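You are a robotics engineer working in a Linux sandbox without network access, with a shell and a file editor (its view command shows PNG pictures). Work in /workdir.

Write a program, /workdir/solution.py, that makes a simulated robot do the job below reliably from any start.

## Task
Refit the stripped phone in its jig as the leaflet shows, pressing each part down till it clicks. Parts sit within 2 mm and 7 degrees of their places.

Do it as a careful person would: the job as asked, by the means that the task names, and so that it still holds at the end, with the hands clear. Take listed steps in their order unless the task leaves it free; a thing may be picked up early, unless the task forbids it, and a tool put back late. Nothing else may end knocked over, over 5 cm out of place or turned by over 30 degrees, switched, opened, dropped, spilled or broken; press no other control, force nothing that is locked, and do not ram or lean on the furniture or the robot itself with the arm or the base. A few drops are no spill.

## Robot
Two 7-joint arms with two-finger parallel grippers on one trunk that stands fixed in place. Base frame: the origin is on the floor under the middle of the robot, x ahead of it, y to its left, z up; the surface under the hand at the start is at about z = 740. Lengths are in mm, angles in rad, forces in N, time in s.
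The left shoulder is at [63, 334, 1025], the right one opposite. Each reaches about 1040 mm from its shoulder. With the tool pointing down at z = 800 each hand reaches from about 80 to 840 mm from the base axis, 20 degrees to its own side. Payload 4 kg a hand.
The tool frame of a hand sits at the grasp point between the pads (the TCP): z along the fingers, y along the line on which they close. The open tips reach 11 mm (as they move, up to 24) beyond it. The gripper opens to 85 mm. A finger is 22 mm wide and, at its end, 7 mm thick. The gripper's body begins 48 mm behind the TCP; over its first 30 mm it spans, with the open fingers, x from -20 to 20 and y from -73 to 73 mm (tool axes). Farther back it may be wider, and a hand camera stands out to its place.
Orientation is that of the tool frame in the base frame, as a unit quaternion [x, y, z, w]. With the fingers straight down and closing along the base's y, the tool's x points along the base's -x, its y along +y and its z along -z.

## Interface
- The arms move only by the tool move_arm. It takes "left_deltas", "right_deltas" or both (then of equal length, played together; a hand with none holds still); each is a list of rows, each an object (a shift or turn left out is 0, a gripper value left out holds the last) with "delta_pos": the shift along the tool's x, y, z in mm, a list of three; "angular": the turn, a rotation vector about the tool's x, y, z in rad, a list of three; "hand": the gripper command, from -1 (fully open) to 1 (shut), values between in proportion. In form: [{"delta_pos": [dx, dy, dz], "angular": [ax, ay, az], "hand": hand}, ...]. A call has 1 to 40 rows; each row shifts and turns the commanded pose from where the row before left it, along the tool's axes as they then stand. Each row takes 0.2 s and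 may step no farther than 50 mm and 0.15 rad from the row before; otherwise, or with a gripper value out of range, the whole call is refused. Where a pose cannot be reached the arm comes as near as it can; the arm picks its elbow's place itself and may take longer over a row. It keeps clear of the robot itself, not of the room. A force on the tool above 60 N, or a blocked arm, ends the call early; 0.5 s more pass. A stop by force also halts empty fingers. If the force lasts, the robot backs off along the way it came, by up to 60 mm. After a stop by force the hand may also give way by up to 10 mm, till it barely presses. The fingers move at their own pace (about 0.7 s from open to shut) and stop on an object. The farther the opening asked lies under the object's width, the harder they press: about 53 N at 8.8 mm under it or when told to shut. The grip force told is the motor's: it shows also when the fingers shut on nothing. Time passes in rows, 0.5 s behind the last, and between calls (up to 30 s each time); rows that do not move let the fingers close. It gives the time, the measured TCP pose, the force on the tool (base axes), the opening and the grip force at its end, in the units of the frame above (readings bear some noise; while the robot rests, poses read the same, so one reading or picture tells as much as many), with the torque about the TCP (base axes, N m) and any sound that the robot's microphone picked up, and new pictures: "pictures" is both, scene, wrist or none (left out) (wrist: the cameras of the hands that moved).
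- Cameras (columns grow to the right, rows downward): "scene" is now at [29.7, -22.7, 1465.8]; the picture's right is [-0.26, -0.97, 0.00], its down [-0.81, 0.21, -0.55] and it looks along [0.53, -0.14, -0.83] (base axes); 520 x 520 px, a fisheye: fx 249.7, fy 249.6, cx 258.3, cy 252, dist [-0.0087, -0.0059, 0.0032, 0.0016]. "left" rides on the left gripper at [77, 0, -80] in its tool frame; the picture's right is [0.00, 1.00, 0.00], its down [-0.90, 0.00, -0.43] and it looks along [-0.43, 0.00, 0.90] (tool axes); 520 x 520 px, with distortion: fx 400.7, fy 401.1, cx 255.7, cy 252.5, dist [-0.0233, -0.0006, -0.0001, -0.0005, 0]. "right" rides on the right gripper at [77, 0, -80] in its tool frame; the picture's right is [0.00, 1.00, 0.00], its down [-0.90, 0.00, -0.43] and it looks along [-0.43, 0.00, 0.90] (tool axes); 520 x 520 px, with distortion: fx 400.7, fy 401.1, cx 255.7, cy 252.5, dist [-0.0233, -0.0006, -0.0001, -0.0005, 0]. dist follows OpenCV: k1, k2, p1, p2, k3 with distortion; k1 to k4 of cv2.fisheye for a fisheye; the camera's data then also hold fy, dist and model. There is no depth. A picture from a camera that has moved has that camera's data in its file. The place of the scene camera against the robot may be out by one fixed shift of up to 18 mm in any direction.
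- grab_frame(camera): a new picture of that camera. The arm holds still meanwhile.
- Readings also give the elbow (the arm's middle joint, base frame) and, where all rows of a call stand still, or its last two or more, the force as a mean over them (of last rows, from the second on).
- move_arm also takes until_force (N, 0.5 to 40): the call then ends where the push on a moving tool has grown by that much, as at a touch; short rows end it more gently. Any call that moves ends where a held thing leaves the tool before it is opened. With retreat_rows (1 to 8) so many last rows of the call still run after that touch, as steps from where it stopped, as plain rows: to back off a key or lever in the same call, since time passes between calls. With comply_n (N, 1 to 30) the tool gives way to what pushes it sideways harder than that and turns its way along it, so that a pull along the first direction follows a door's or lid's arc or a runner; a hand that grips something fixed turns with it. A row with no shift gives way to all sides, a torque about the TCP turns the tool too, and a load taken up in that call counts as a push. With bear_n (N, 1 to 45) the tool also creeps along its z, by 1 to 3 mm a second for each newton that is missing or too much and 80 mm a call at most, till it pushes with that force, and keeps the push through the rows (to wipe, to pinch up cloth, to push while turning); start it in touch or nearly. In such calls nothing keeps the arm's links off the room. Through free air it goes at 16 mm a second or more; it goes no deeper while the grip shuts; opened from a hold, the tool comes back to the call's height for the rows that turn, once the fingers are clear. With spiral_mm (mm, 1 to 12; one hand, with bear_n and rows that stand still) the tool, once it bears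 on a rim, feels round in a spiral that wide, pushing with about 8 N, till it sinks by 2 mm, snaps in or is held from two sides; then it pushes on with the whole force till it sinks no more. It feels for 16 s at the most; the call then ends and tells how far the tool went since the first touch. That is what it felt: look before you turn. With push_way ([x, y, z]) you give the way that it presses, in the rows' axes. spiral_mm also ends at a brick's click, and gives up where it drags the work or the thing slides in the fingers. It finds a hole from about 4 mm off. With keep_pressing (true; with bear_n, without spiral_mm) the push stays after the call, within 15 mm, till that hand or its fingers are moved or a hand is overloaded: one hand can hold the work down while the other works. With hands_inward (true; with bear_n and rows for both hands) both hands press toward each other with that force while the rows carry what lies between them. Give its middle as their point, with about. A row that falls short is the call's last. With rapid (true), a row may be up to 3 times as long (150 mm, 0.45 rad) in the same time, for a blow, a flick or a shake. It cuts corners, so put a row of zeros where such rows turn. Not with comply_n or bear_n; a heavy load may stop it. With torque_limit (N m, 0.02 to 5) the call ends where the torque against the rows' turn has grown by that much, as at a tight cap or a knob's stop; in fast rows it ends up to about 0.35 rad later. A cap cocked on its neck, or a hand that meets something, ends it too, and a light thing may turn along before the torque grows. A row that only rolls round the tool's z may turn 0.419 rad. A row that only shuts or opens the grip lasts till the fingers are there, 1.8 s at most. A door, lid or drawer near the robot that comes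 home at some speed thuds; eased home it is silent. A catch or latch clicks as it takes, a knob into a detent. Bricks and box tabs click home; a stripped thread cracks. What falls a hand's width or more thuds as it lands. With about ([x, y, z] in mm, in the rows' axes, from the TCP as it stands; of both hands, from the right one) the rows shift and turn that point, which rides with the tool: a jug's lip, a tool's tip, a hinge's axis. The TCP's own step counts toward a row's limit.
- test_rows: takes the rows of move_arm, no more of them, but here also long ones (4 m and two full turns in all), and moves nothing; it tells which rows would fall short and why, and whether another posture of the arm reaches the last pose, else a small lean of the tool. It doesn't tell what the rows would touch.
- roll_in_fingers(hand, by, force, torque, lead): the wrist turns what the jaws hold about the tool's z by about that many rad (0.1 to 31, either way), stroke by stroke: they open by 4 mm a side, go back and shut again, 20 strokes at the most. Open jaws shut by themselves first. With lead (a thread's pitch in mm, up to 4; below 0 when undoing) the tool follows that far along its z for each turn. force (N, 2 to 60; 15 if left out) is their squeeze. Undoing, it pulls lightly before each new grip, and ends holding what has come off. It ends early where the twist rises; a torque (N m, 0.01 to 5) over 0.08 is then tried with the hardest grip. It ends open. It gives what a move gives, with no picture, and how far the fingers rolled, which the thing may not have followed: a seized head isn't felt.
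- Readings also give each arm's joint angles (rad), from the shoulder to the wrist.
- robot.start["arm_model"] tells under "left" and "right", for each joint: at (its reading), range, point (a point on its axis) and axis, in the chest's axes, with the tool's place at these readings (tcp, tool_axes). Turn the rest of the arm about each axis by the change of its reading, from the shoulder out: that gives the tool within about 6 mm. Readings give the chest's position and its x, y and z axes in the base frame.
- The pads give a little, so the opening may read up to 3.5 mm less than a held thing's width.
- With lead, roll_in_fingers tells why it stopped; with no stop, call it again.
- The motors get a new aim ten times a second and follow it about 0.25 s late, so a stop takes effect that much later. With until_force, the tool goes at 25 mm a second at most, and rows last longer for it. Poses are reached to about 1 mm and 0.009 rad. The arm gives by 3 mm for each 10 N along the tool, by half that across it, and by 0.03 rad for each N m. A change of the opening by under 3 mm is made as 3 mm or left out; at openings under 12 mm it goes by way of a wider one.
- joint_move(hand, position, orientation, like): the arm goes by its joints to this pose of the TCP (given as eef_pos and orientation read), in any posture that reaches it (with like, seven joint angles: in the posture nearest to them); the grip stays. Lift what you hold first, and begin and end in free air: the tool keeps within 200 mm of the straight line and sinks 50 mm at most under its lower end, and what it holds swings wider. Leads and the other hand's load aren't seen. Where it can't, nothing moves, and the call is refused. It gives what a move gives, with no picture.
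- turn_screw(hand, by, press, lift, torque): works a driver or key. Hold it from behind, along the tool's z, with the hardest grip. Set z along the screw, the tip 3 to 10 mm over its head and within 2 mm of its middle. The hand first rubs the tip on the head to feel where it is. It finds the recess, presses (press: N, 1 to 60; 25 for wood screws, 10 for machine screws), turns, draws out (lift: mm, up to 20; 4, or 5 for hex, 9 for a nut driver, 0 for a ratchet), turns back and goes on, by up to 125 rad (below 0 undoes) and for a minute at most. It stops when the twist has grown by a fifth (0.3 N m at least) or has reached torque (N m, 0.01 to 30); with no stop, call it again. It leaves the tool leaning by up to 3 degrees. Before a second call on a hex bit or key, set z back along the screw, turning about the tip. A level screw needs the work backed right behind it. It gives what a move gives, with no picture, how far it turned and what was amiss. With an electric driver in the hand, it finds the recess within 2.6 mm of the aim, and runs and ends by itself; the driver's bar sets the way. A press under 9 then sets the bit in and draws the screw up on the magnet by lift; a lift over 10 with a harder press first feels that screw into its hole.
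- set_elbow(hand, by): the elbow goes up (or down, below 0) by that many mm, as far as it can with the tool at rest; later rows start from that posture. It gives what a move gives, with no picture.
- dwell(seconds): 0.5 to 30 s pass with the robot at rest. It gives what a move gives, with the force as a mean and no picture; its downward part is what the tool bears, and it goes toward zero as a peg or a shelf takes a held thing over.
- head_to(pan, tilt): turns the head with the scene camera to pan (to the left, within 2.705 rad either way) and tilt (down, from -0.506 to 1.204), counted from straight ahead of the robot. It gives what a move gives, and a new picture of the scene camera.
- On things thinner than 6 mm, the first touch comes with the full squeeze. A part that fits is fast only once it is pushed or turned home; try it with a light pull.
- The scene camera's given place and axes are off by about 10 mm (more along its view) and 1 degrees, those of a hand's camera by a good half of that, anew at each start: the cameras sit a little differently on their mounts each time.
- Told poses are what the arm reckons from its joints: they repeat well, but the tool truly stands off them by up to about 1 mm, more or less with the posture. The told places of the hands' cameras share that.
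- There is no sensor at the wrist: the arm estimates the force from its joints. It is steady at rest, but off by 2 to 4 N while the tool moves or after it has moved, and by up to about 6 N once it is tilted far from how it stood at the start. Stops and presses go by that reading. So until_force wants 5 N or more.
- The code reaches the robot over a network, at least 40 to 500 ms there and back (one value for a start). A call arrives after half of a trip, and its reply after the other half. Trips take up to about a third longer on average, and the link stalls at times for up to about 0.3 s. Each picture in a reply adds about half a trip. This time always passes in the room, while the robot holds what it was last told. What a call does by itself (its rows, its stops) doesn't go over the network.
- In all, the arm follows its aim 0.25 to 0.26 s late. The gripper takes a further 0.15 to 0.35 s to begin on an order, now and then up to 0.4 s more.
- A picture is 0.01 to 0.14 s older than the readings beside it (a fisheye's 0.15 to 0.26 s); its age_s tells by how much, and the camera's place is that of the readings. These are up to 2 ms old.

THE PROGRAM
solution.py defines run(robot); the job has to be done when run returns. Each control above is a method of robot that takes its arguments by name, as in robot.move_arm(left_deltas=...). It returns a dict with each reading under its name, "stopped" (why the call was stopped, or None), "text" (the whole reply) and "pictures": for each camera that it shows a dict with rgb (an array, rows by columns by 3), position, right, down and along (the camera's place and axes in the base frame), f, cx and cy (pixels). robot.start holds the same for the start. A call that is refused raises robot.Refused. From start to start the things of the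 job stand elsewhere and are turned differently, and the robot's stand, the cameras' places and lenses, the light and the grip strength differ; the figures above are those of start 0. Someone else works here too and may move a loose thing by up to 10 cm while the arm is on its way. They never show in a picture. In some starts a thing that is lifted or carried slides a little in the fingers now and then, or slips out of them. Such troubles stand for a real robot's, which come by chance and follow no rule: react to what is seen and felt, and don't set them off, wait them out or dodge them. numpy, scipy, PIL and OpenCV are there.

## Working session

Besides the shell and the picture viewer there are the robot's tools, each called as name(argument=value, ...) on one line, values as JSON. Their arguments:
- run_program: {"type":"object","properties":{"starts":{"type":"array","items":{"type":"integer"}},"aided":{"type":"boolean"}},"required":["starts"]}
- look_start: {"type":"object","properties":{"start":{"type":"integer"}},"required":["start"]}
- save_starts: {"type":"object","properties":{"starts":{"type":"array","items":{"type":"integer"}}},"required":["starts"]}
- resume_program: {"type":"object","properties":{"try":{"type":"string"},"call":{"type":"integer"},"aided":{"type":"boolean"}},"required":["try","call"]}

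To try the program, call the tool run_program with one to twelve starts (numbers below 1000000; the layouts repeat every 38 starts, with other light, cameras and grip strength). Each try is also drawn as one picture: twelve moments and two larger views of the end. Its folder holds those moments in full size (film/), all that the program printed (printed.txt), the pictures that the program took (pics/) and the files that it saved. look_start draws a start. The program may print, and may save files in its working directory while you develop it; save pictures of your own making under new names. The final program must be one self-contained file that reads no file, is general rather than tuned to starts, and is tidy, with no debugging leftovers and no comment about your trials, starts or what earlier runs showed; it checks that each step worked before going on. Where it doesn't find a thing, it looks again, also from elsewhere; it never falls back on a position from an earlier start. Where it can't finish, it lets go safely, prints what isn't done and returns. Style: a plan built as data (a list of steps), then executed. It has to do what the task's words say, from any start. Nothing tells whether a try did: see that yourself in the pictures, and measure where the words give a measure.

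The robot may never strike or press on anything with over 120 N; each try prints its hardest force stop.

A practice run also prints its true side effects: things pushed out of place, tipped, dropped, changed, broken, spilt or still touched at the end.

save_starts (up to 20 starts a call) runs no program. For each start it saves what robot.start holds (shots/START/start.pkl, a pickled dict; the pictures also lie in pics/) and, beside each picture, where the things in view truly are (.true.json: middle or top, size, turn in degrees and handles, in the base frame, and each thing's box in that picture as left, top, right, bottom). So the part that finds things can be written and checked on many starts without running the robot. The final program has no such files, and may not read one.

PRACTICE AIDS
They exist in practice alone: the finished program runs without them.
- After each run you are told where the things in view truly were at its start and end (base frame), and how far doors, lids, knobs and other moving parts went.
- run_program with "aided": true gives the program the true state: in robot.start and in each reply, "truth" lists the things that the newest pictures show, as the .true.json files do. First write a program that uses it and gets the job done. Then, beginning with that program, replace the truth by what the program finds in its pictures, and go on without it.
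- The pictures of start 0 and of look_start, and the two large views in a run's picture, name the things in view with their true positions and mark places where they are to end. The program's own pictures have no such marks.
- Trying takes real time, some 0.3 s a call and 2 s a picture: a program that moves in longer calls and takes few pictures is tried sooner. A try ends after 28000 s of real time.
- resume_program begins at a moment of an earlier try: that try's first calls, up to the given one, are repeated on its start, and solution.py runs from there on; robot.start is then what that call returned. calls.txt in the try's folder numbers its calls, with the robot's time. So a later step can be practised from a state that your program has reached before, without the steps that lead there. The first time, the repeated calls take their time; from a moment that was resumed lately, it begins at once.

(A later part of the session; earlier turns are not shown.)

```bash
cd /workdir && cat dev/src/00_head.py dev/src/10_shape.py dev/src/15_models.py dev/src/17_plan.py
```

```text
"""Refit the stripped phone in its jig, part by part, in the leaflet's order.

Every thing is known by a small model made of coloured blocks.  The hand cameras
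are calibrated on the phone and on the fingers, a survey finds the parts, and each
one is measured from close by, picked, measured again in the fingers against its
pocket, set in and pressed till it clicks.  Parts that lie askew, upside down or
too far out are first laid flat on a free spot of the mat.
Lengths are in mm, angles in rad, forces in N; poses are 4 x 4 matrices.
"""
import math
from collections import namedtuple
from functools import cached_property, lru_cache
from itertools import product

import cv2
import numpy as np
from scipy.spatial.transform import Rotation

PI = math.pi
UP = np.array([0.0, 0.0, 1.0])


# ---------------------------------------------------------------- poses

def pose(shift=(0, 0, 0), turn=(0, 0, 0)):
    """The pose with this shift and this rotation vector."""
    result = np.eye(4)
    result[:3, :3] = cv2.Rodrigues(np.array(turn, float))[0]
    result[:3, 3] = shift
    return result


def flat(x, y, z, yaw=0.0):
    return pose((x, y, z), (0, 0, yaw))


def nudge(values):
    """A small change of pose, given as three shifts and three turns."""
    return pose(values[:3], values[3:6])


def inverse(frame):
    return np.linalg.inv(frame)


def carry(frame, points):
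    return np.asarray(points, float) @ frame[:3, :3].T + frame[:3, 3]


def turn_of(frame):
    return Rotation.from_matrix(frame[:3, :3]).as_rotvec()


def yaw_of(frame):
    return math.atan2(frame[1, 0], frame[0, 0])


def tilt_of(frame):
    return math.acos(np.clip(frame[2, 2], -1, 1))


def wrap(angle, period=2 * PI):
    return (angle + period / 2) % period - period / 2


def norm(vectors):
    return np.linalg.norm(vectors, axis=-1)


# ---------------------------------------------------------------- shapes

Piece = namedtuple("Piece", "colour outline low high solid")


def prism(colour, outline, z):
    """A solid over this range of heights; with a single height, a mark painted on a face."""
    low, high = z if isinstance(z, tuple) else (z, z)
    return Piece(colour, np.array(outline, float), low, high, high > low)


def block(colour, x, y, z):
    return prism(colour, [(x[0], y[0]), (x[1], y[0]), (x[1], y[1]), (x[0], y[1])], z)


def disc(colour, x, y, radius, z):
    angles = np.arange(16) * PI / 8
    return prism(colour, np.c_[np.cos(angles), np.sin(angles)] * radius * 1.02 + (x, y), z)


def span(middle, size):
    return middle - size / 2, middle + size / 2


class Boxes:
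    """Solid boxes, each given by its lower and upper corner in one frame."""

    def __init__(self, corners):
        self.corners = np.array(corners, float).reshape(-1, 2, 3)

    @property
    def vertices(self):
        """The eight corners of each box."""
        return np.stack([self.corners[:, ends, (0, 1, 2)] for ends in np.ndindex(2, 2, 2)], 1)

    def hide(self, points, eye, margin):
        """Which points the boxes, grown by the margin, hide from the eye."""
        ray = (eye - points + 1e-9)[:, None]
        one = (self.corners[:, 0] - margin - points[:, None]) / ray
        two = (self.corners[:, 1] + margin - points[:, None]) / ray
        enter, leave = np.minimum(one, two).max(2), np.maximum(one, two).min(2)
        return ((enter < leave) & (leave > 0) & (enter < 1)).any(1)

    def skin(self, step):
        """Points spread over the faces of the boxes."""
        points = []
        for low, high in self.corners:
            axes = [np.linspace(a, b, 2 + int((b - a) / step)) for a, b in zip(low, high)]
            grid = np.stack(np.meshgrid(*axes), -1).reshape(-1, 3)
            points.append(grid[(np.isclose(grid, low) | np.isclose(grid, high)).any(1)])
        return np.concatenate(points)


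class Shape:
    """A thing made of pieces, with its origin under its middle; later pieces cover earlier ones."""

    def __init__(self, *pieces, rounding=0.0, symmetry=1, grounds=("mat", "grey", "beige")):
        self.pieces, self.rounding, self.symmetry, self.grounds = pieces, rounding, symmetry, grounds
        self.colours = sorted({piece.colour for piece in pieces})
        self.solids = Boxes([[(*p.outline.min(0), p.low), (*p.outline.max(0), p.high)] for p in pieces if p.solid])
        corners = np.concatenate([p.outline for p in pieces])
        self.low, self.high = corners.min(0), corners.max(0)
        self.size = self.high - self.low
        self.height = max(p.high for p in pieces)
        index, height = self.top(self.low + self.size * np.mgrid[0.025:1:0.05, 0.025:1:0.05].reshape(2, -1).T)
        self.face = height[index >= 0].mean()

    def top(self, places):
        """The uppermost piece at each place (-1: none) and its height."""
        index, height = np.full(len(places), -1), np.full(len(places), -1e3)
        for number, piece in enumerate(self.pieces):
            side = np.roll(piece.outline, -1, 0) - piece.outline
            away = places[:, None] - piece.outline
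            inside = (side[:, 0] * away[..., 1] >= side[:, 1] * away[..., 0]).all(1) & (piece.high >= height - 0.01)
            index[inside], height[inside] = number, piece.high
        return index, height

    @cached_property
    def paint(self):
        """Points on the top, clear of its edges, and their colours."""
        places = self.low + self.size * np.mgrid[0.02:1:0.04, 0.02:1:0.04].reshape(2, -1).T
        index, height = self.top(places)
        clear = (index >= 0) & np.all([self.top(places + way)[0] == index for way in 0.5 * np.r_[np.eye(2), -np.eye(2)]], 0)
        return np.c_[places, height][clear], np.array([self.pieces[number].colour for number in index[clear]])

    @cached_property
    def tumbled(self):
        """The thing upside down and on its broad sides: each as a shape, with the thing's own pose in that shape's frame."""
        turns = [(PI, 0, 0)] + [np.roll((side * PI / 2, 0, 0), axis) * (1, 1, 0) for axis in (0, 1) for side in (-1, 1)
                                if self.size[1 - axis] < 4 * self.height and (side > 0 or self.symmetry == 1)]
        result = []
        for turn in turns:
            corners = np.sort(carry(pose(turn=turn), self.solids.corners), 1)
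            shift = -np.r_[(corners[:, 0, :2].min(0) + corners[:, 1, :2].max(0)) / 2, corners[:, 0, 2].min()]
            pieces = [block(piece.colour, *map(tuple, box.T))
                      for piece, box in zip([piece for piece in self.pieces if piece.solid], corners + shift)]
            result.append((Shape(*sorted(pieces, key=lambda piece: piece.high), rounding=self.rounding), pose(shift, turn)))
        return result

    @cached_property
    def edges(self):
        """Points on the edges, their directions, their weights and the step of colour across them."""
        step = max(0.8, self.size.sum() / 110)
        rows = []
        for number, piece in enumerate(self.pieces):
            for start, end in zip(piece.outline, np.roll(piece.outline, -1, 0)):
                length = norm(end - start)
                along = (end - start) / length
                out = np.array([along[1], -along[0]])
                spare = min(max(0.7, self.rounding), length / 2) if len(piece.outline) == 4 else length / 2
                places = start + along * np.linspace(spare, length - spare, 1 + int((length - 2 * spare) / step))[:, None]
                inner, outer = self.top(places - 0.2 * out), self.top(places + 0.2 * out)
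                for place, own, other, level in zip(places, inner[0], outer[0], outer[1]):
                    beside = self.pieces[other].colour if other >= 0 and abs(level - piece.high) < 0.9 else None
                    if own != number or beside == piece.colour or not (beside or piece.solid) or level > piece.high:
                        continue
                    change = np.subtract(COLOURS[piece.colour][0], COLOURS[beside][0]) if beside else np.zeros(3)
                    rows.append([*place, piece.high, *along, 0, 1.0, *change / max(norm(change), 1e-9)])
                    if piece.high - piece.low > 1.5 and level <= piece.low + 0.1:
                        rows.append([*place, piece.low, *along, 0, 0.25, 0, 0, 0])
        rows = np.array(rows)
        return rows[:, :3], rows[:, 3:6], rows[:, 6], rows[:, 7:]

    @lru_cache(maxsize=None)
    def pattern(self, cell):
        """The look from above as weights on a chart's layers: one for each colour, two for edges."""
        rim = max(2.5, 1.5 * cell)
        half = int((norm(np.maximum(-self.low, self.high)) + 2 * rim) / cell)
        fine = (np.arange(3 * (2 * half + 1)) - 3 * half - 1) * cell / 3
        index = self.top(np.stack(np.meshgrid(fine, fine), -1).reshape(-1, 2))[0].reshape(len(fine), -1)
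        away = cv2.distanceTransform((index < 0).astype(np.uint8), cv2.DIST_L2, 3) * cell / 3
        layers = []
        for colour in self.colours:
            own = np.isin(index, [n for n, piece in enumerate(self.pieces) if piece.colour == colour])
            near = cv2.distanceTransform((~own).astype(np.uint8), cv2.DIST_L2, 3) * cell / 3
            ring = (away > 0.5 * rim) & (near < 1.8 * rim)
            layers.append((own / max(own.sum(), 1) ** 0.5, ring))
        inside, outside = sum(own.sum() for own, _ in layers), sum(ring.sum() for _, ring in layers)
        layers = [cv2.resize(own / inside - 0.6 * ring / outside, (2 * half + 1,) * 2, interpolation=cv2.INTER_AREA) * 9
                  for own, ring in layers]
        points, along, weight, _ = (values[self.edges[2] == 1] for values in self.edges)
        columns, rows = np.round(points[:, :2] / cell + half).astype(int).T
        for part in (along[:, 1] ** 2 - along[:, 0] ** 2, -2 * along[:, 0] * along[:, 1]):
            layers.append(np.zeros_like(layers[0]))
            np.add.at(layers[-1], (rows, columns), part / len(points))
        return np.dstack(layers).astype(np.float32)

    @lru_cache(maxsize=None)
    def turned_pattern(self, cell, yaw):
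        layers = self.pattern(cell)
        half = len(layers) // 2
        spin = cv2.getRotationMatrix2D((half, half), -math.degrees(yaw), 1)
        layers = np.dstack([cv2.warpAffine(layer, spin, layer.shape) for layer in np.moveaxis(layers, 2, 0)])
        layers[..., -2:] = layers[..., -2:] @ flat(0, 0, 0, 2 * yaw)[:2, :2].T
        return layers


# ---------------------------------------------------------------- the hand

CAMERA_MOUNT = np.array([[0, -0.9025, -0.4308, 77], [1, 0, 0, 0], [0, -0.4308, 0.9025, -80], [0, 0, 0, 1]])


def tip_depth(opening):
    """How far the finger tips reach beyond the TCP: they swing on links 57.5 mm long."""
    return math.sqrt(57.5 ** 2 - (opening / 2 - 5.5) ** 2) - 33.0


@lru_cache(maxsize=None)
def gripper(opening):
    """The fingers and their links, in the tool's frame."""
    half, tip = opening / 2, tip_depth(opening)
    one = [[(-11, half, tip - 37.5), (11, half + 7, tip)],
           [(-8, half + 7, tip - 37.5), (8, half + 13, tip - 4)],
           [(-19, half - 2, tip - 60), (19, half + 31, tip - 34)]]
    return Boxes(one + [[(low[0], -high[1], low[2]), (high[0], -low[1], high[2])] for low, high in one])


@lru_cache(maxsize=None)
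def hand_skin(opening, play):
    """Points on the hand's outside, with the fingers anywhere between this opening and a wider one."""
    narrow, wide = gripper(opening).corners, gripper(opening + play).corners
    swept = np.stack([np.minimum(narrow, wide)[:, 0], np.maximum(narrow, wide)[:, 1]], 1)
    pads = Boxes(swept[[0, 1, 3, 4]]).skin(2.5)
    body = Boxes([*swept[[2, 5]], [(-20, -68, -80), (20, 68, -48)], [(-52, -45, -120), (45, 45, -48)],
                  [(40, -22, -115), (97, 22, -70)], [(-48, -48, -260), (85, 48, -120)]])
    return np.r_[pads[pads[:, 2] > tip_depth(opening) - 11], body.skin(16)]


class Fingers:
    """The outline of the finger pads against the table, as the hand's camera sees it."""
    solids = Boxes([])

    def __init__(self, opening):
        half, tip = opening / 2, tip_depth(opening)
        rows = []
        for side in (-1, 1):
            rows += [(-10.6, side * half, z, 0, 0, side) for z in np.arange(tip - 26, tip - 5)]
            rows += [(x, side * half, tip, side, 0, 0) for x in np.arange(-6, 7)]
            rows += [(10.2, side * (half + y), tip - 1.3, 0, 1, 0) for y in np.arange(1.5, 5.6, 0.4)]
        rows = np.array(rows, float)
        self.edges = rows[:, :3], rows[:, 3:], np.ones(len(rows)), np.full((len(rows), 3), 0.58)


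# ---------------------------------------------------------------- the things

# Each colour with how far its brightness and its saturation may stray, on a log scale.
COLOURS = {
    "mat": ((100, 135, 115), 0.35, 0.05), "grey": ((150, 150, 155), 0.3, 0.04), "beige": ((190, 170, 130), 0.3, 0.05),
    "floor": ((115, 115, 118), 0.35, 0.06), "tape": ((185, 180, 165), 0.25, 0.06), "copper": ((175, 110, 65), 0.3, 0.15),
    "pink": ((195, 140, 155), 0.3, 0.08), "gold": ((205, 180, 105), 0.3, 0.17), "red": ((165, 76, 68), 0.3, 0.17),
    "rim": ((200, 200, 200), 0.3, 0.06), "black": ((57, 58, 57), 0.35, 0.06), "silver": ((192, 196, 192), 0.28, 0.05),
    "teal": ((55, 125, 130), 0.3, 0.22), "purple": ((118, 85, 166), 0.3, 0.15), "green": ((48, 103, 62), 0.35, 0.2),
    "blue": ((58, 85, 135), 0.35, 0.17), "yellow": ((200, 162, 58), 0.3, 0.25), "orange": ((215, 122, 52), 0.3, 0.25),
    "paper": ((195, 198, 178), 0.25, 0.04),
}


def contacts(x, y):
    return [block("gold", span(x + side * 1.38, 1.85), span(y, 3.2), 0) for side in (-1, 1)]


def border(colour, x, y, width, z):
    """Four marks that run round a rectangle's middle, x and y from it, and leave out its corners."""
    return ([block(colour, (-71, 71), span(side * (y + width / 2), width), z) for side in (-1, 1)]
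            + [block(colour, span(side * (x + width / 2), width), (-30, 30), z) for side in (-1, 1)])


PHONE = Shape(
    block("floor", (-75, 75), (-34, 34), 0), *border("red", 80.5, 39.5, 6, -0.5),
    *border("rim", 76.8, 35.8, 1.2, 2.2), *border("black", 78, 37, 1.5, 2.2),
    block("tape", (-18, 36), (10.4, 19.6), 0), block("tape", (-18, 36), (-19.6, -10.4), 0),
    block("copper", (-60.8, -38.6), (-29, -1), 0), block("pink", (-57.3, -48.1), (-16.7, -7.5), 0),
    *contacts(-60, 22), *contacts(-43, 22), *contacts(-70.5, -13), *contacts(60, 21.5), *contacts(60, 3), *contacts(60, -19),
    rounding=1.5, grounds=("mat",))


def slab(colour, length, width, z):
    return block(colour, span(0, length), span(0, width), z)


def socket(x, y):
    """The black walls round a plug's place on a board."""
    return ([block("black", span(x + side * 4.2, 0.7), span(y, 14), (1, 2.3)) for side in (-1, 1)]
            + [block("black", span(x, 7.7), span(y + side * 6.65, 0.7), (1, 2.3)) for side in (-1, 1)]
            + [block("gold", span(x, 1.8), span(y, 9.6), 1.3)])


def pedestals(colour, *spots):
    return [block(colour, span(x, length), span(y, width), (5, 12)) for x, y, length, width in spots]


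GREY_BOARD = Shape(
    slab("grey", 180, 170, (0, 5)),
    *pedestals("grey", (-60.3, 55, 7, 15), (0, 55, 10, 10), (60, 55, 12, 12), (-45, -5, 26, 14), (50, -25, 30, 30), (-45, -60, 9, 19)),
    rounding=10, grounds=("mat",))
BEIGE_BOARD = Shape(
    slab("beige", 190, 210, (0, 5)),
    *pedestals("beige", (-70, -60, 15, 8), (-5, -55, 22, 22), (65, -55, 20, 16), (-30, 18, 56, 46), (-44, 85, 7, 10), (44, 85, 7, 10)),
    rounding=10, grounds=("mat",))

JIG = Shape(
    slab("black", 234, 24, (-20, -15.5)), slab("black", 190, 99, (-20, -4)), slab("red", 174, 92, (-4, 0)),
    *[block("silver", span(side * 107, 9), (-4.5, 4.5), (-16, -13)) for side in (-1, 1)],
    *[block("rim", (-78, 78), span(side * 36.2, 1.6), (0, 2.2)) for side in (-1, 1)],
    *[block("rim", span(side * 77.2, 1.6), (-37, 37), (0, 2.2)) for side in (-1, 1)],
    *[block("gold", span(x, 4), span(22, 4), (0, 9)) for x in (-72.4, -32)])
LEAFLET_FOOT = Shape(block("paper", (-210, 210), (0, 12), (0, 1)), grounds=("mat",))
LEAFLET = Shape(*[block("paper", (-213, 213), (0.51 * z, 200), (z, z + 6)) for z in range(0, 270, 6)])

SMALL_CAMERA = Shape(slab("teal", 11.7, 11.7, (0, 4.8)), disc("black", 0, 0, 4.35, 5.3), symmetry=4)
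LARGE_CAMERA = Shape(slab("silver", 14.5, 14.5, (0, 5.6)), disc("black", 0, 0, 5.35, 6.3), symmetry=4)
BUZZER = Shape(slab("silver", 17.8, 8.8, (0, 4.8)), slab("purple", 12.3, 6.8, 4.9), symmetry=2)
EARPIECE = Shape(slab("red", 6.9, 17.8, (0, 4.8)), slab("black", 3.6, 12.8, 5), rounding=1.2, symmetry=2)
MAIN_BOARD = Shape(
    slab("green", 35.8, 35.8, (0, 1)), block("silver", (-17.1, -0.3), (-17.25, 17.25), (1, 4.3)),
    block("black", (4.6, 12.4), (10, 17), (1, 2.4)), *socket(11.3, -4))
CLAMP = Shape(
    *[block("yellow", (-16.85, 16.85), span(side * 7.3, 2.8), (0, 5.2)) for side in (-1, 1)],
    *[block("yellow", span(side * 15.42, 2.86), (-5.9, 5.9), (3, 5.2)) for side in (-1, 1)],
    *[disc("yellow", side * 20.25, 0, 3.4, (4, 5.2)) for side in (-1, 1)], symmetry=2)
SPEAKER = Shape(slab("black", 23.8, 19.8, (0, 5.4)), slab("silver", 16.2, 12.1, 5.7), rounding=1.2, symmetry=2)
CHARGING_BOARD = Shape(
    slab("blue", 26, 26, (0, 1)), block("black", (1.8, 12.7), (8.6, 12.7), (1, 4.2)),
    block("black", (1.8, 12.7), (-12.7, -4.7), (1, 4.2)), block("silver", (4.1, 12.6), (-1.3, 6.9), (1, 4.3)), *socket(-5.8, 0))
BATTERY = Shape(
    slab("black", 63.3, 53.6, (0, 5)), block("yellow", (-31.4, -21.2), (-26.1, 26.1), 5),
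    block("silver", (6.1, 28.8), (-23, -14), 5))
RIBBON = Shape(
    slab("orange", 81.4, 11.1, (4, 4.5)), *[block("black", span(side * 44.1, 6.8), (-5.9, 5.9), (0, 4.3)) for side in (-1, 1)],
    *[block("silver", span(side * 44.1, 6.1), (-5.45, 5.45), 4.5) for side in (-1, 1)], symmetry=2)
PLUG_GUARD = Shape(
    *[block("silver", (-5.5, 5.5), span(side * 8.85, 0.8), (0, 4.6)) for side in (-1, 1)], slab("silver", 11, 18.5, (4.6, 5.2)),
    *[disc("black", 0, y, 0.8, 5.2) for y in (-5, 0, 5)], symmetry=2)
# ---------------------------------------------------------------- the plan

# Two opposite faces to hold a part by: turned about its z from closing along its y, they lie 'width' apart,
# are 'length' long about 'middle' and span the heights 'low' to 'high'.
Grip = namedtuple("Grip", "turn middle length width low high")
# Where to press, in the part's frame, and how far the fingers stand apart for it.
Press = namedtuple("Press", "x y opening")
# The seat is where the part's foot ends, in the phone's frame; 'drop' is from how high it may be let go there.
Step = namedtuple("Step", "name shape seat grips presses drop")

PLAN = [
    Step("small camera", SMALL_CAMERA, (-43, 22, 0), [Grip(0, 0, 11.8, 11.8, 0, 4.8)], [Press(-3, 0, 0)], 1.2),
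    Step("large camera", LARGE_CAMERA, (-60, 22, 0), [Grip(0, 0, 14.5, 14.5, 0, 5.6)], [Press(3, 0, 0)], 1.2),
    Step("buzzer", BUZZER, (60, 3, 0), [Grip(0, 0, 17.8, 8.8, 0, 4.8), Grip(PI / 2, 0, 8.8, 17.8, 0, 4.8)],
         [Press(0, 0, 0)], 1.2),
    Step("earpiece", EARPIECE, (-70.5, -13, 0), [Grip(0, 0, 6.9, 17.8, 0, 4.8), Grip(PI / 2, 0, 17.8, 6.9, 0, 4.8)],
         [Press(0, 0, 0)], 1.2),
    Step("main board", MAIN_BOARD, (-45.5, -15, 0), [Grip(0, -8.7, 16.8, 34.5, 0.3, 4.3)], [Press(-3.5, 0, 0)], 1.2),
    Step("camera clamp", CLAMP, (-52.2, 22, 2.3), [Grip(0, 0, 33.7, 17.4, 0, 5.2)], [Press(0, 0, 8)], 1.2),
    Step("speaker", SPEAKER, (60, 21.5, 0), [Grip(PI / 2, 0, 19.8, 23.8, 0, 5.4), Grip(0, 0, 23.8, 19.8, 0, 5.4)],
         [Press(0, 0, 0)], 1.2),
    Step("charging board", CHARGING_BOARD, (60, -19, 0), [Grip(0, 7.2, 10.9, 25.4, 0.4, 4.2)], [Press(7, 0, 0)], 3.8),
    Step("battery", BATTERY, (9, 0, 0), [Grip(0, 0, 63.3, 53.6, 0, 5)],
         [Press(0, 0, 0), Press(18, 0, 0), Press(-18, 0, 0)], 1.2),
    Step("ribbon", RIBBON, (10, -19, 1.6), [Grip(0, -44.1, 6.8, 11.8, 0, 4.4)],
         [Press(0, 0, 0), Press(-44.1, 0, 0), Press(44.1, 0, 0)], 2.5),
    Step("plug guard", PLUG_GUARD, (-34.2, -19, 1.9), [Grip(0, 0, 11, 18.5, 0, 5.2)], [Press(0, 0, 0)], 2.5),
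]
# Parts that are easy to tell, or may lie over others, are looked for first.
SEARCH_ORDER = [RIBBON, BATTERY, MAIN_BOARD, CLAMP, SPEAKER, CHARGING_BOARD, LARGE_CAMERA, SMALL_CAMERA, EARPIECE,
                BUZZER, PLUG_GUARD]

PROUD = 1.1       # how far a part that is set in stands above its seat till it is pressed
CLEAR = 14.0      # the height over the phone's floor at which the hand and its load travel
MOST_MOVES, MOST_SEARCHES = 24, 3     # for one part
```

```bash
cd /workdir && cat dev/src/20_picture.py dev/src/25_finding.py
```

```text
# ---------------------------------------------------------------- pictures

def sample(image, pixels):
    """The image's values at these pixels; 0 outside it."""
    spots = np.ascontiguousarray(pixels, np.float32).reshape(-1, 2)
    count = len(spots)
    spots = np.concatenate([spots, np.zeros((-count % 512, 2), np.float32)]).reshape(-1, 512, 2)
    values = cv2.remap(image, spots, None, cv2.INTER_LINEAR)
    return values.reshape(-1, *image.shape[2:])[:count].reshape(*pixels.shape[:-1], *image.shape[2:])


class Camera:
    """What is learnt about a hand camera: how it truly sits, how its told place is off, its colour cast."""

    def __init__(self):
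        self.offset, self.drifts, self.gain = np.eye(4), [], np.ones(3, np.float32)

    @property
    def fingers(self):
        """The tool's pose in the camera's frame."""
        return inverse(CAMERA_MOUNT @ self.offset)


class Picture:
    def __init__(self, data, camera, opening):
        self.data, self.camera, self.opening = data, camera, opening
        left, _, right = np.linalg.svd(np.c_[data["right"], data["down"], data["along"]])
        self.told = pose(data["position"])
        self.told[:3, :3] = left @ right

    @cached_property
    def image(self):
        return cv2.GaussianBlur(self.data["rgb"].astype(np.float32), (0, 0), 0.6) * self.camera.gain

    @property
    def frame(self):
        return pose(-np.mean(self.camera.drifts[:12], 0)) @ self.told @ self.camera.offset

    def pixels(self, points):
        """Where points given in the camera's frame show."""
        depth = np.maximum(points[..., 2], 1.0)
        x, y = np.clip(points[..., 0] / depth, -2, 2), np.clip(points[..., 1] / depth, -2, 2)
        k1, k2, p1, p2, k3 = self.data["dist"]
        r = x * x + y * y
        bend = 1 + r * (k1 + r * (k2 + r * k3))
        return np.stack([self.data["f"] * (x * bend + 2 * p1 * x * y + p2 * (r + 2 * x * x)) + self.data["cx"],
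                         self.data["fy"] * (y * bend + p1 * (r + 2 * y * y) + 2 * p2 * x * y) + self.data["cy"]], -1)

    def within(self, pixels, border):
        return ((pixels > border) & (pixels < np.array(self.image.shape[1::-1]) - 1 - border)).all(-1)

    def hidden(self, points, things=()):
        """Which points, given in the camera's frame, lie behind the gripper or one of the things (shape, pose)."""
        screens = [(gripper(round(self.opening, 1)), inverse(self.camera.fingers), 0.7)]
        screens += [(shape.solids, inverse(place) @ self.frame, 0.0) for shape, place in things]
        hidden = np.zeros(len(points), bool)
        for boxes, frame, margin in screens:
            local, bounds = carry(frame, points), Boxes([boxes.corners.min((0, 1)), boxes.corners.max((0, 1))])
            near = bounds.hide(local, frame[:3, 3], margin)
            hidden[near] |= boxes.hide(local[near], frame[:3, 3], margin)
        return hidden


def tones(rgb):
    """Brightness and two measures of hue, on a log scale."""
    red, green, blue = np.moveaxis(np.log(np.asarray(rgb, np.float32) + 15), -1, 0)
    return np.stack([(red + green + blue) / 3, red - green, blue - green], -1)


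def agreement(values, colour):
    """How well tones agree with a colour, from 0 to 1."""
    rgb, light, fade = COLOURS[colour]
    own = tones(rgb)
    scale = np.float32([light, fade, min(fade, 0.05 + 0.06 * norm(own[1:]))])
    axes = pose(turn=(math.atan2(own[2], own[1]), 0, 0))[:3, :3].astype(np.float32)
    return 1 / (1 + (((values - own) @ axes / scale) ** 2).sum(-1) / 8) ** 2


class Chart:
    """Pictures laid out on a plane, a cell to a pixel; each cell comes from the picture that sees it best."""

    def __init__(self, pictures, plane, size, cell, cover=()):
        self.plane, self.cell = plane, cell
        self.axes = [np.arange(-int(s / 2 / cell), int(s / 2 / cell) + 1) * cell for s in size]
        grid = np.stack(np.meshgrid(*self.axes, 0.0), -1).reshape(-1, 3)
        rgb, nearest = np.zeros((len(grid), 3), np.float32), np.full(len(grid), np.inf)
        for picture in pictures:
            points = carry(inverse(picture.frame) @ plane, grid)
            pixels, distance = picture.pixels(points), norm(points)
            use = np.flatnonzero(picture.within(pixels, 1) & (distance < nearest))
            use = use[~picture.hidden(points[use], cover)]
            if len(use):
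                blur = 0.4 * cell * picture.data["f"] / np.median(distance[use])
                rgb[use], nearest[use] = sample(cv2.GaussianBlur(picture.image, (0, 0), blur), pixels[use]), distance[use]
        self.rgb = rgb.reshape(len(self.axes[1]), -1, 3)
        self.seen = np.isfinite(nearest).reshape(self.rgb.shape[:2])
        self.tones, self.matches = tones(self.rgb), {}

    def match(self, colour):
        if colour not in self.matches:
            self.matches[colour] = self.seen * agreement(self.tones, colour)
        return self.matches[colour]

    @cached_property
    def grain(self):
        """How strongly, and which way, the colour changes at each cell."""
        light = np.log(self.rgb + 40)
        dx, dy = cv2.Sobel(light, -1, 1, 0) / 8, cv2.Sobel(light, -1, 0, 1) / 8
        xx, yy, xy = (cv2.GaussianBlur((a * b).sum(2), (0, 0), 0.6) for a, b in ((dx, dx), (dy, dy), (dx, dy)))
        scale = cv2.erode(self.seen.astype(np.uint8), np.ones((5, 5))) / (xx + yy + 0.05 ** 2)
        return [(xx - yy) * scale, 2 * xy * scale]

    def spot(self, shape, count=1, yaws=None):
        """The best places for a shape lying with its top in the plane, as (score, pose)."""
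        if yaws is None:
            steps = max(6, round(norm(shape.size) * 1.2 / self.cell / shape.symmetry))
            yaws = np.arange(steps) * 2 * PI / shape.symmetry / steps
        ground = np.max([self.match(colour) for colour in shape.grounds], 0)
        layers = np.dstack([self.match(colour) - ground for colour in shape.colours] + self.grain).astype(np.float32)
        half = len(shape.pattern(self.cell)) // 2
        layers = np.pad(layers, ((half, half), (half, half), (0, 0)))
        scores = np.array([cv2.matchTemplate(layers, shape.turned_pattern(self.cell, yaw), cv2.TM_CCORR) for yaw in yaws])
        best, found = scores.max(0), []
        for _ in range(count):
            row, column = np.unravel_index(best.argmax(), best.shape)
            place = flat(self.axes[0][column], self.axes[1][row], -shape.face, yaws[scores[:, row, column].argmax()])
            found.append((float(best[row, column]), self.plane @ place))
            cv2.circle(best, (int(column), int(row)), int(0.6 * shape.size.max() / self.cell), -9.0, -1)
        return found


def find_edges(picture, shape, seen, reach, cover=()):
    """Look for the shape's visible edges within reach (pixels) of where the pose 'seen' puts them.

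    Gives the edges' points, their normals in the picture, where along these they were found,
    their weights, and their strengths (about 0 to 1)."""
    points, along, weight, change = shape.edges
    eye = inverse(seen)[:3, 3]
    in_camera = carry(seen, points)
    pixels = picture.pixels(in_camera)
    keep = picture.within(pixels, reach + 3) & ~shape.solids.hide(points, eye, -0.12)
    if not isinstance(shape, Fingers):
        keep &= ~picture.hidden(in_camera, [thing for thing in cover if thing[0] is not shape])
    points, weight, change, pixels = points[keep], weight[keep], change[keep], pixels[keep]
    way = picture.pixels(carry(seen, points + 0.5 * along[keep])) - pixels
    way /= norm(way)[:, None] + 1e-9
    normal = np.c_[way[:, 1], -way[:, 0]]
    if not len(points):
        return points, normal, weight, weight, weight
    steps = np.arange(-reach - 1.5, reach + 1.6, 0.5)
    line = pixels[:, None] + steps[:, None] * normal[:, None]
    profile = sum(sample(picture.image, line + side * way[:, None]) for side in (-1, 0, 1)) / 3
    slope = profile[:, 4:] - profile[:, :-4]
    rise = np.where(change.any(1)[:, None], np.maximum((slope * change[:, None]).sum(2), 0), norm(slope))
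    steps = steps[2:-2]
    peak = (rise[:, 1:-1] >= rise[:, :-2]) & (rise[:, 1:-1] > rise[:, 2:])
    merit = peak * np.sqrt(rise[:, 1:-1]) * np.exp(-0.5 * (steps[1:-1] / reach) ** 2)
    rows, best = np.arange(len(points)), merit.argmax(1) + 1
    before, at, after = rise[rows, best - 1], rise[rows, best], rise[rows, best + 1]
    shift = steps[best] + 0.25 * np.clip((before - after) / np.minimum(before - 2 * at + after, -1e-6), -1, 1)
    strength = peak.any(1) * at ** 2 / (at ** 2 + 14.0 ** 2)
    return points, normal, (pixels * normal).sum(1) + shift, weight, strength


def adjust(views, poses, spread, reaches=(4, 3, 2, 1.5), cover=()):
    """Fit unknowns, each within about its spread of 0, so that shapes lie on the edges in pictures.

    views lists (picture, shape); poses(values) gives each shape's pose in that picture's camera.
    Gives the values and, for each view, the share of the visible edges that is met."""
    spread = np.array(spread, float)
    values = np.zeros(len(spread))
    for reach in reaches:
        found = [find_edges(picture, shape, seen, reach, cover) for (picture, shape), seen in zip(views, poses(values))]

        def misses(trial):
            return np.concatenate([(picture.pixels(carry(seen, points)) * normal).sum(1) - target for
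                                   (picture, _), seen, (points, normal, target, _, _) in zip(views, poses(trial), found)])

        miss = misses(values)
        slopes = np.stack([misses(values + 1e-4 * unit * spread) - miss for unit in np.eye(len(spread))], 1) / 1e-4
        trust = np.concatenate([weight * strength for *_, weight, strength in found])
        change = np.zeros(len(spread))
        for _ in range(4):
            weighted = slopes.T * trust / (1 + ((miss + slopes @ change) / (0.3 * reach)) ** 2) ** 2
            change = -np.linalg.solve(weighted @ slopes + np.eye(len(spread)), weighted @ miss + values / spread)
        values = values + change * spread
    met = np.split(trust * np.exp(-0.5 * (misses(values) / 0.7) ** 2), np.cumsum([len(f[0]) for f in found])[:-1])
    return values, np.array([good.sum() / (f[3].sum() + 3) for good, f in zip(met, found)])


# ---------------------------------------------------------------- finding things

def balance(camera, pictures):
    """Set the camera's gains so that the mat, which fills most of these pictures, gets its own colour."""
    rgb = np.concatenate([picture.data["rgb"][:320:4, ::4].reshape(-1, 3) for picture in pictures])
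    _, red, blue = tones(rgb).T
    greenish = rgb[(red < -0.12) & (blue < 0.05) & (rgb[:, 1] > 40)]
    camera.gain = np.float32(COLOURS["mat"][0] / np.median(greenish if len(greenish) else rgb, 0))


def find_fingers(camera, pictures):
    """Place the camera roughly by the fingers, which alone stay dark in all these pictures.

    Gives the picture of the brightest values and the fingers' outline."""
    hand = Picture({**pictures[0].data, "rgb": np.max([p.data["rgb"] for p in pictures], 0)}, camera, pictures[0].opening)
    outline, nominal = Fingers(hand.opening), inverse(CAMERA_MOUNT)
    points = carry(nominal, outline.edges[0][::2])
    way = hand.pixels(carry(nominal, (outline.edges[0] + outline.edges[1])[::2])) - hand.pixels(points)
    outward = 3 * np.c_[way[:, 1], -way[:, 0]] / norm(way)[:, None]
    shifts = np.mgrid[-15:15.1, -15:15.1, -24:24.1:2].reshape(3, -1).T
    pixels, light = hand.pixels(points + shifts[:, None]), np.minimum(hand.image.mean(2), 110)
    contrast = np.sqrt(np.maximum(sample(light, pixels + outward) - sample(light, pixels - outward), 0))
    camera.offset = pose(-shifts[(contrast * hand.within(pixels, 4)).sum(1).argmax()])
    return hand, outline


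def calibrate(hand, pictures, phone):
    """Learn how a camera sits: its place from the fingers, its turn from close pictures of the phone.

    Gives the phone's pose and the smallest share of edges that is met."""
    camera = pictures[0].camera
    fingers = camera.fingers
    phone = Chart(pictures, phone, (220, 140), 1.0).spot(PHONE, yaws=np.arange(-10, 11) * 0.01)[0][1]

    def poses(values):
        camera.offset = inverse(fingers @ nudge(values) @ CAMERA_MOUNT)
        return [camera.fingers] + [inverse(picture.frame) @ phone @ nudge(values[6:]) for picture in pictures]

    values, shares = adjust([hand] + [(picture, PHONE) for picture in pictures], poses,
                            [2, 2, 2, .01, .01, .01, 2, 2, 2, .002, .002, .02], (8, 6, 4, 3, 2, 1.5, 1.5))
    poses(values)
    return phone @ nudge(values[6:]), shares.min()


Find = namedtuple("Find", "score place")
NOTHING = Find(0.0, None)


def best_of(finds):
    return max(finds, key=lambda find: find.score, default=NOTHING)


def likeness(picture, shape, place, cover, shade=0.0):
    """How well the colours of the shape's top agree with the picture, and what share of the top shows.

    All colours together may be darker by the shade, or lighter by half of it."""
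    points, colours = shape.paint
    seen = inverse(picture.frame) @ place
    pixels = picture.pixels(carry(seen, points))
    shown = picture.within(pixels, 2) & ~shape.solids.hide(points, inverse(seen)[:3, 3], -0.1)
    shown &= ~picture.hidden(carry(seen, points), [thing for thing in cover if thing[0] is not shape])
    values = sample(picture.image, pixels)
    areas = {colour: values[shown & (colours == colour)] for colour in shape.colours}
    found = {colour: tones(np.median(area, 0)) for colour, area in areas.items() if len(area) > 2}
    if not found:
        return 0.0, 0.0
    weights = [len(areas[colour]) ** 0.5 for colour in found]
    light = np.average([tone[0] - tones(COLOURS[colour][0])[0] for colour, tone in found.items()], weights=weights)
    light = (np.clip(light, -shade, shade / 2), 0, 0)
    return np.average([agreement(tone - light, colour) for colour, tone in found.items()], weights=weights), shown.mean()


def fit_shape(pictures, shape, start, spread, cover, shade=0.4, reaches=(7, 5, 3.5, 2, 1.5)):
    """Fit a shape to pictures from a rough pose, and score the fit from 0 to 1."""
    frames = [inverse(picture.frame) for picture in pictures]
    values, shares = adjust([(picture, shape) for picture in pictures],
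                            lambda values: [frame @ start @ nudge(values) for frame in frames], spread, reaches, cover)
    place = start @ nudge(values)
    colour, shown = np.array([likeness(picture, shape, place, cover, shade) for picture in pictures]).T
    edges = (shares * shown).sum() / (shown.sum() + 1e-9)
    return Find(edges * colour.max() ** 0.5 * min(1.0, shown.max() + 0.3), place)


def measure(pictures, shape, guess, cover, rests):
    """Find a part near a guess in close pictures, however it lies; rests(pose) tells where it can lie."""
    middle = carry(guess, (0, 0, shape.height / 2))
    size, cell = shape.size.max() + 50, max(0.6, shape.size.max() / 45)

    def starts(model, leans, rises=(0,)):
        spots = []
        for lean, rise, picture in product(leans, rises, pictures):
            plane = pose(middle + rise * UP, (*lean, 0)) @ pose(UP * (model.face - model.height / 2))
            spots += Chart([picture], plane, (size, size), cell).spot(model)
        return [place for _, place in sorted(spots, key=lambda spot: -spot[0])[:8]]

    def fit(model, places, loose, own=np.eye(4)):
        finds = [fit_shape(pictures, model, place, [2, 2, 4, loose, loose, 0.1], cover) for place in places]
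        return best_of(Find(score, place @ own) for score, place in finds if rests(place @ own))

    level = flat(*(middle - UP * shape.height / 2), yaw_of(guess))
    best = fit(shape, [level] + starts(shape, [(0, 0)]), 1e-3)
    if best.score < 0.55:
        best = best_of([best, fit(shape, starts(shape, [(0, 0)], (-6, 6)), 1e-3)])
    askew = fit(shape, [level if best is NOTHING else best.place] + [guess] * (0.07 < tilt_of(guess) < 1.1), 0.15)
    if best.score < 0.55 or askew.score > best.score + 0.05:
        leans = [tilt * np.array([math.cos(way), math.sin(way)]) for tilt in (0.3, 0.7) for way in np.arange(8) * PI / 4]
        askew = best_of([askew, fit(shape, starts(shape, leans), 0.15)])
        if askew.score > best.score + 0.05 and tilt_of(askew.place) > 0.07:
            best = askew
    if best.score < 0.4:
        for model, own in shape.tumbled:
            score, place = fit(model, starts(model, [(0, 0)]), 1e-3, own)
            best = best_of([best, Find(score - 0.1, place)])
    return best
```

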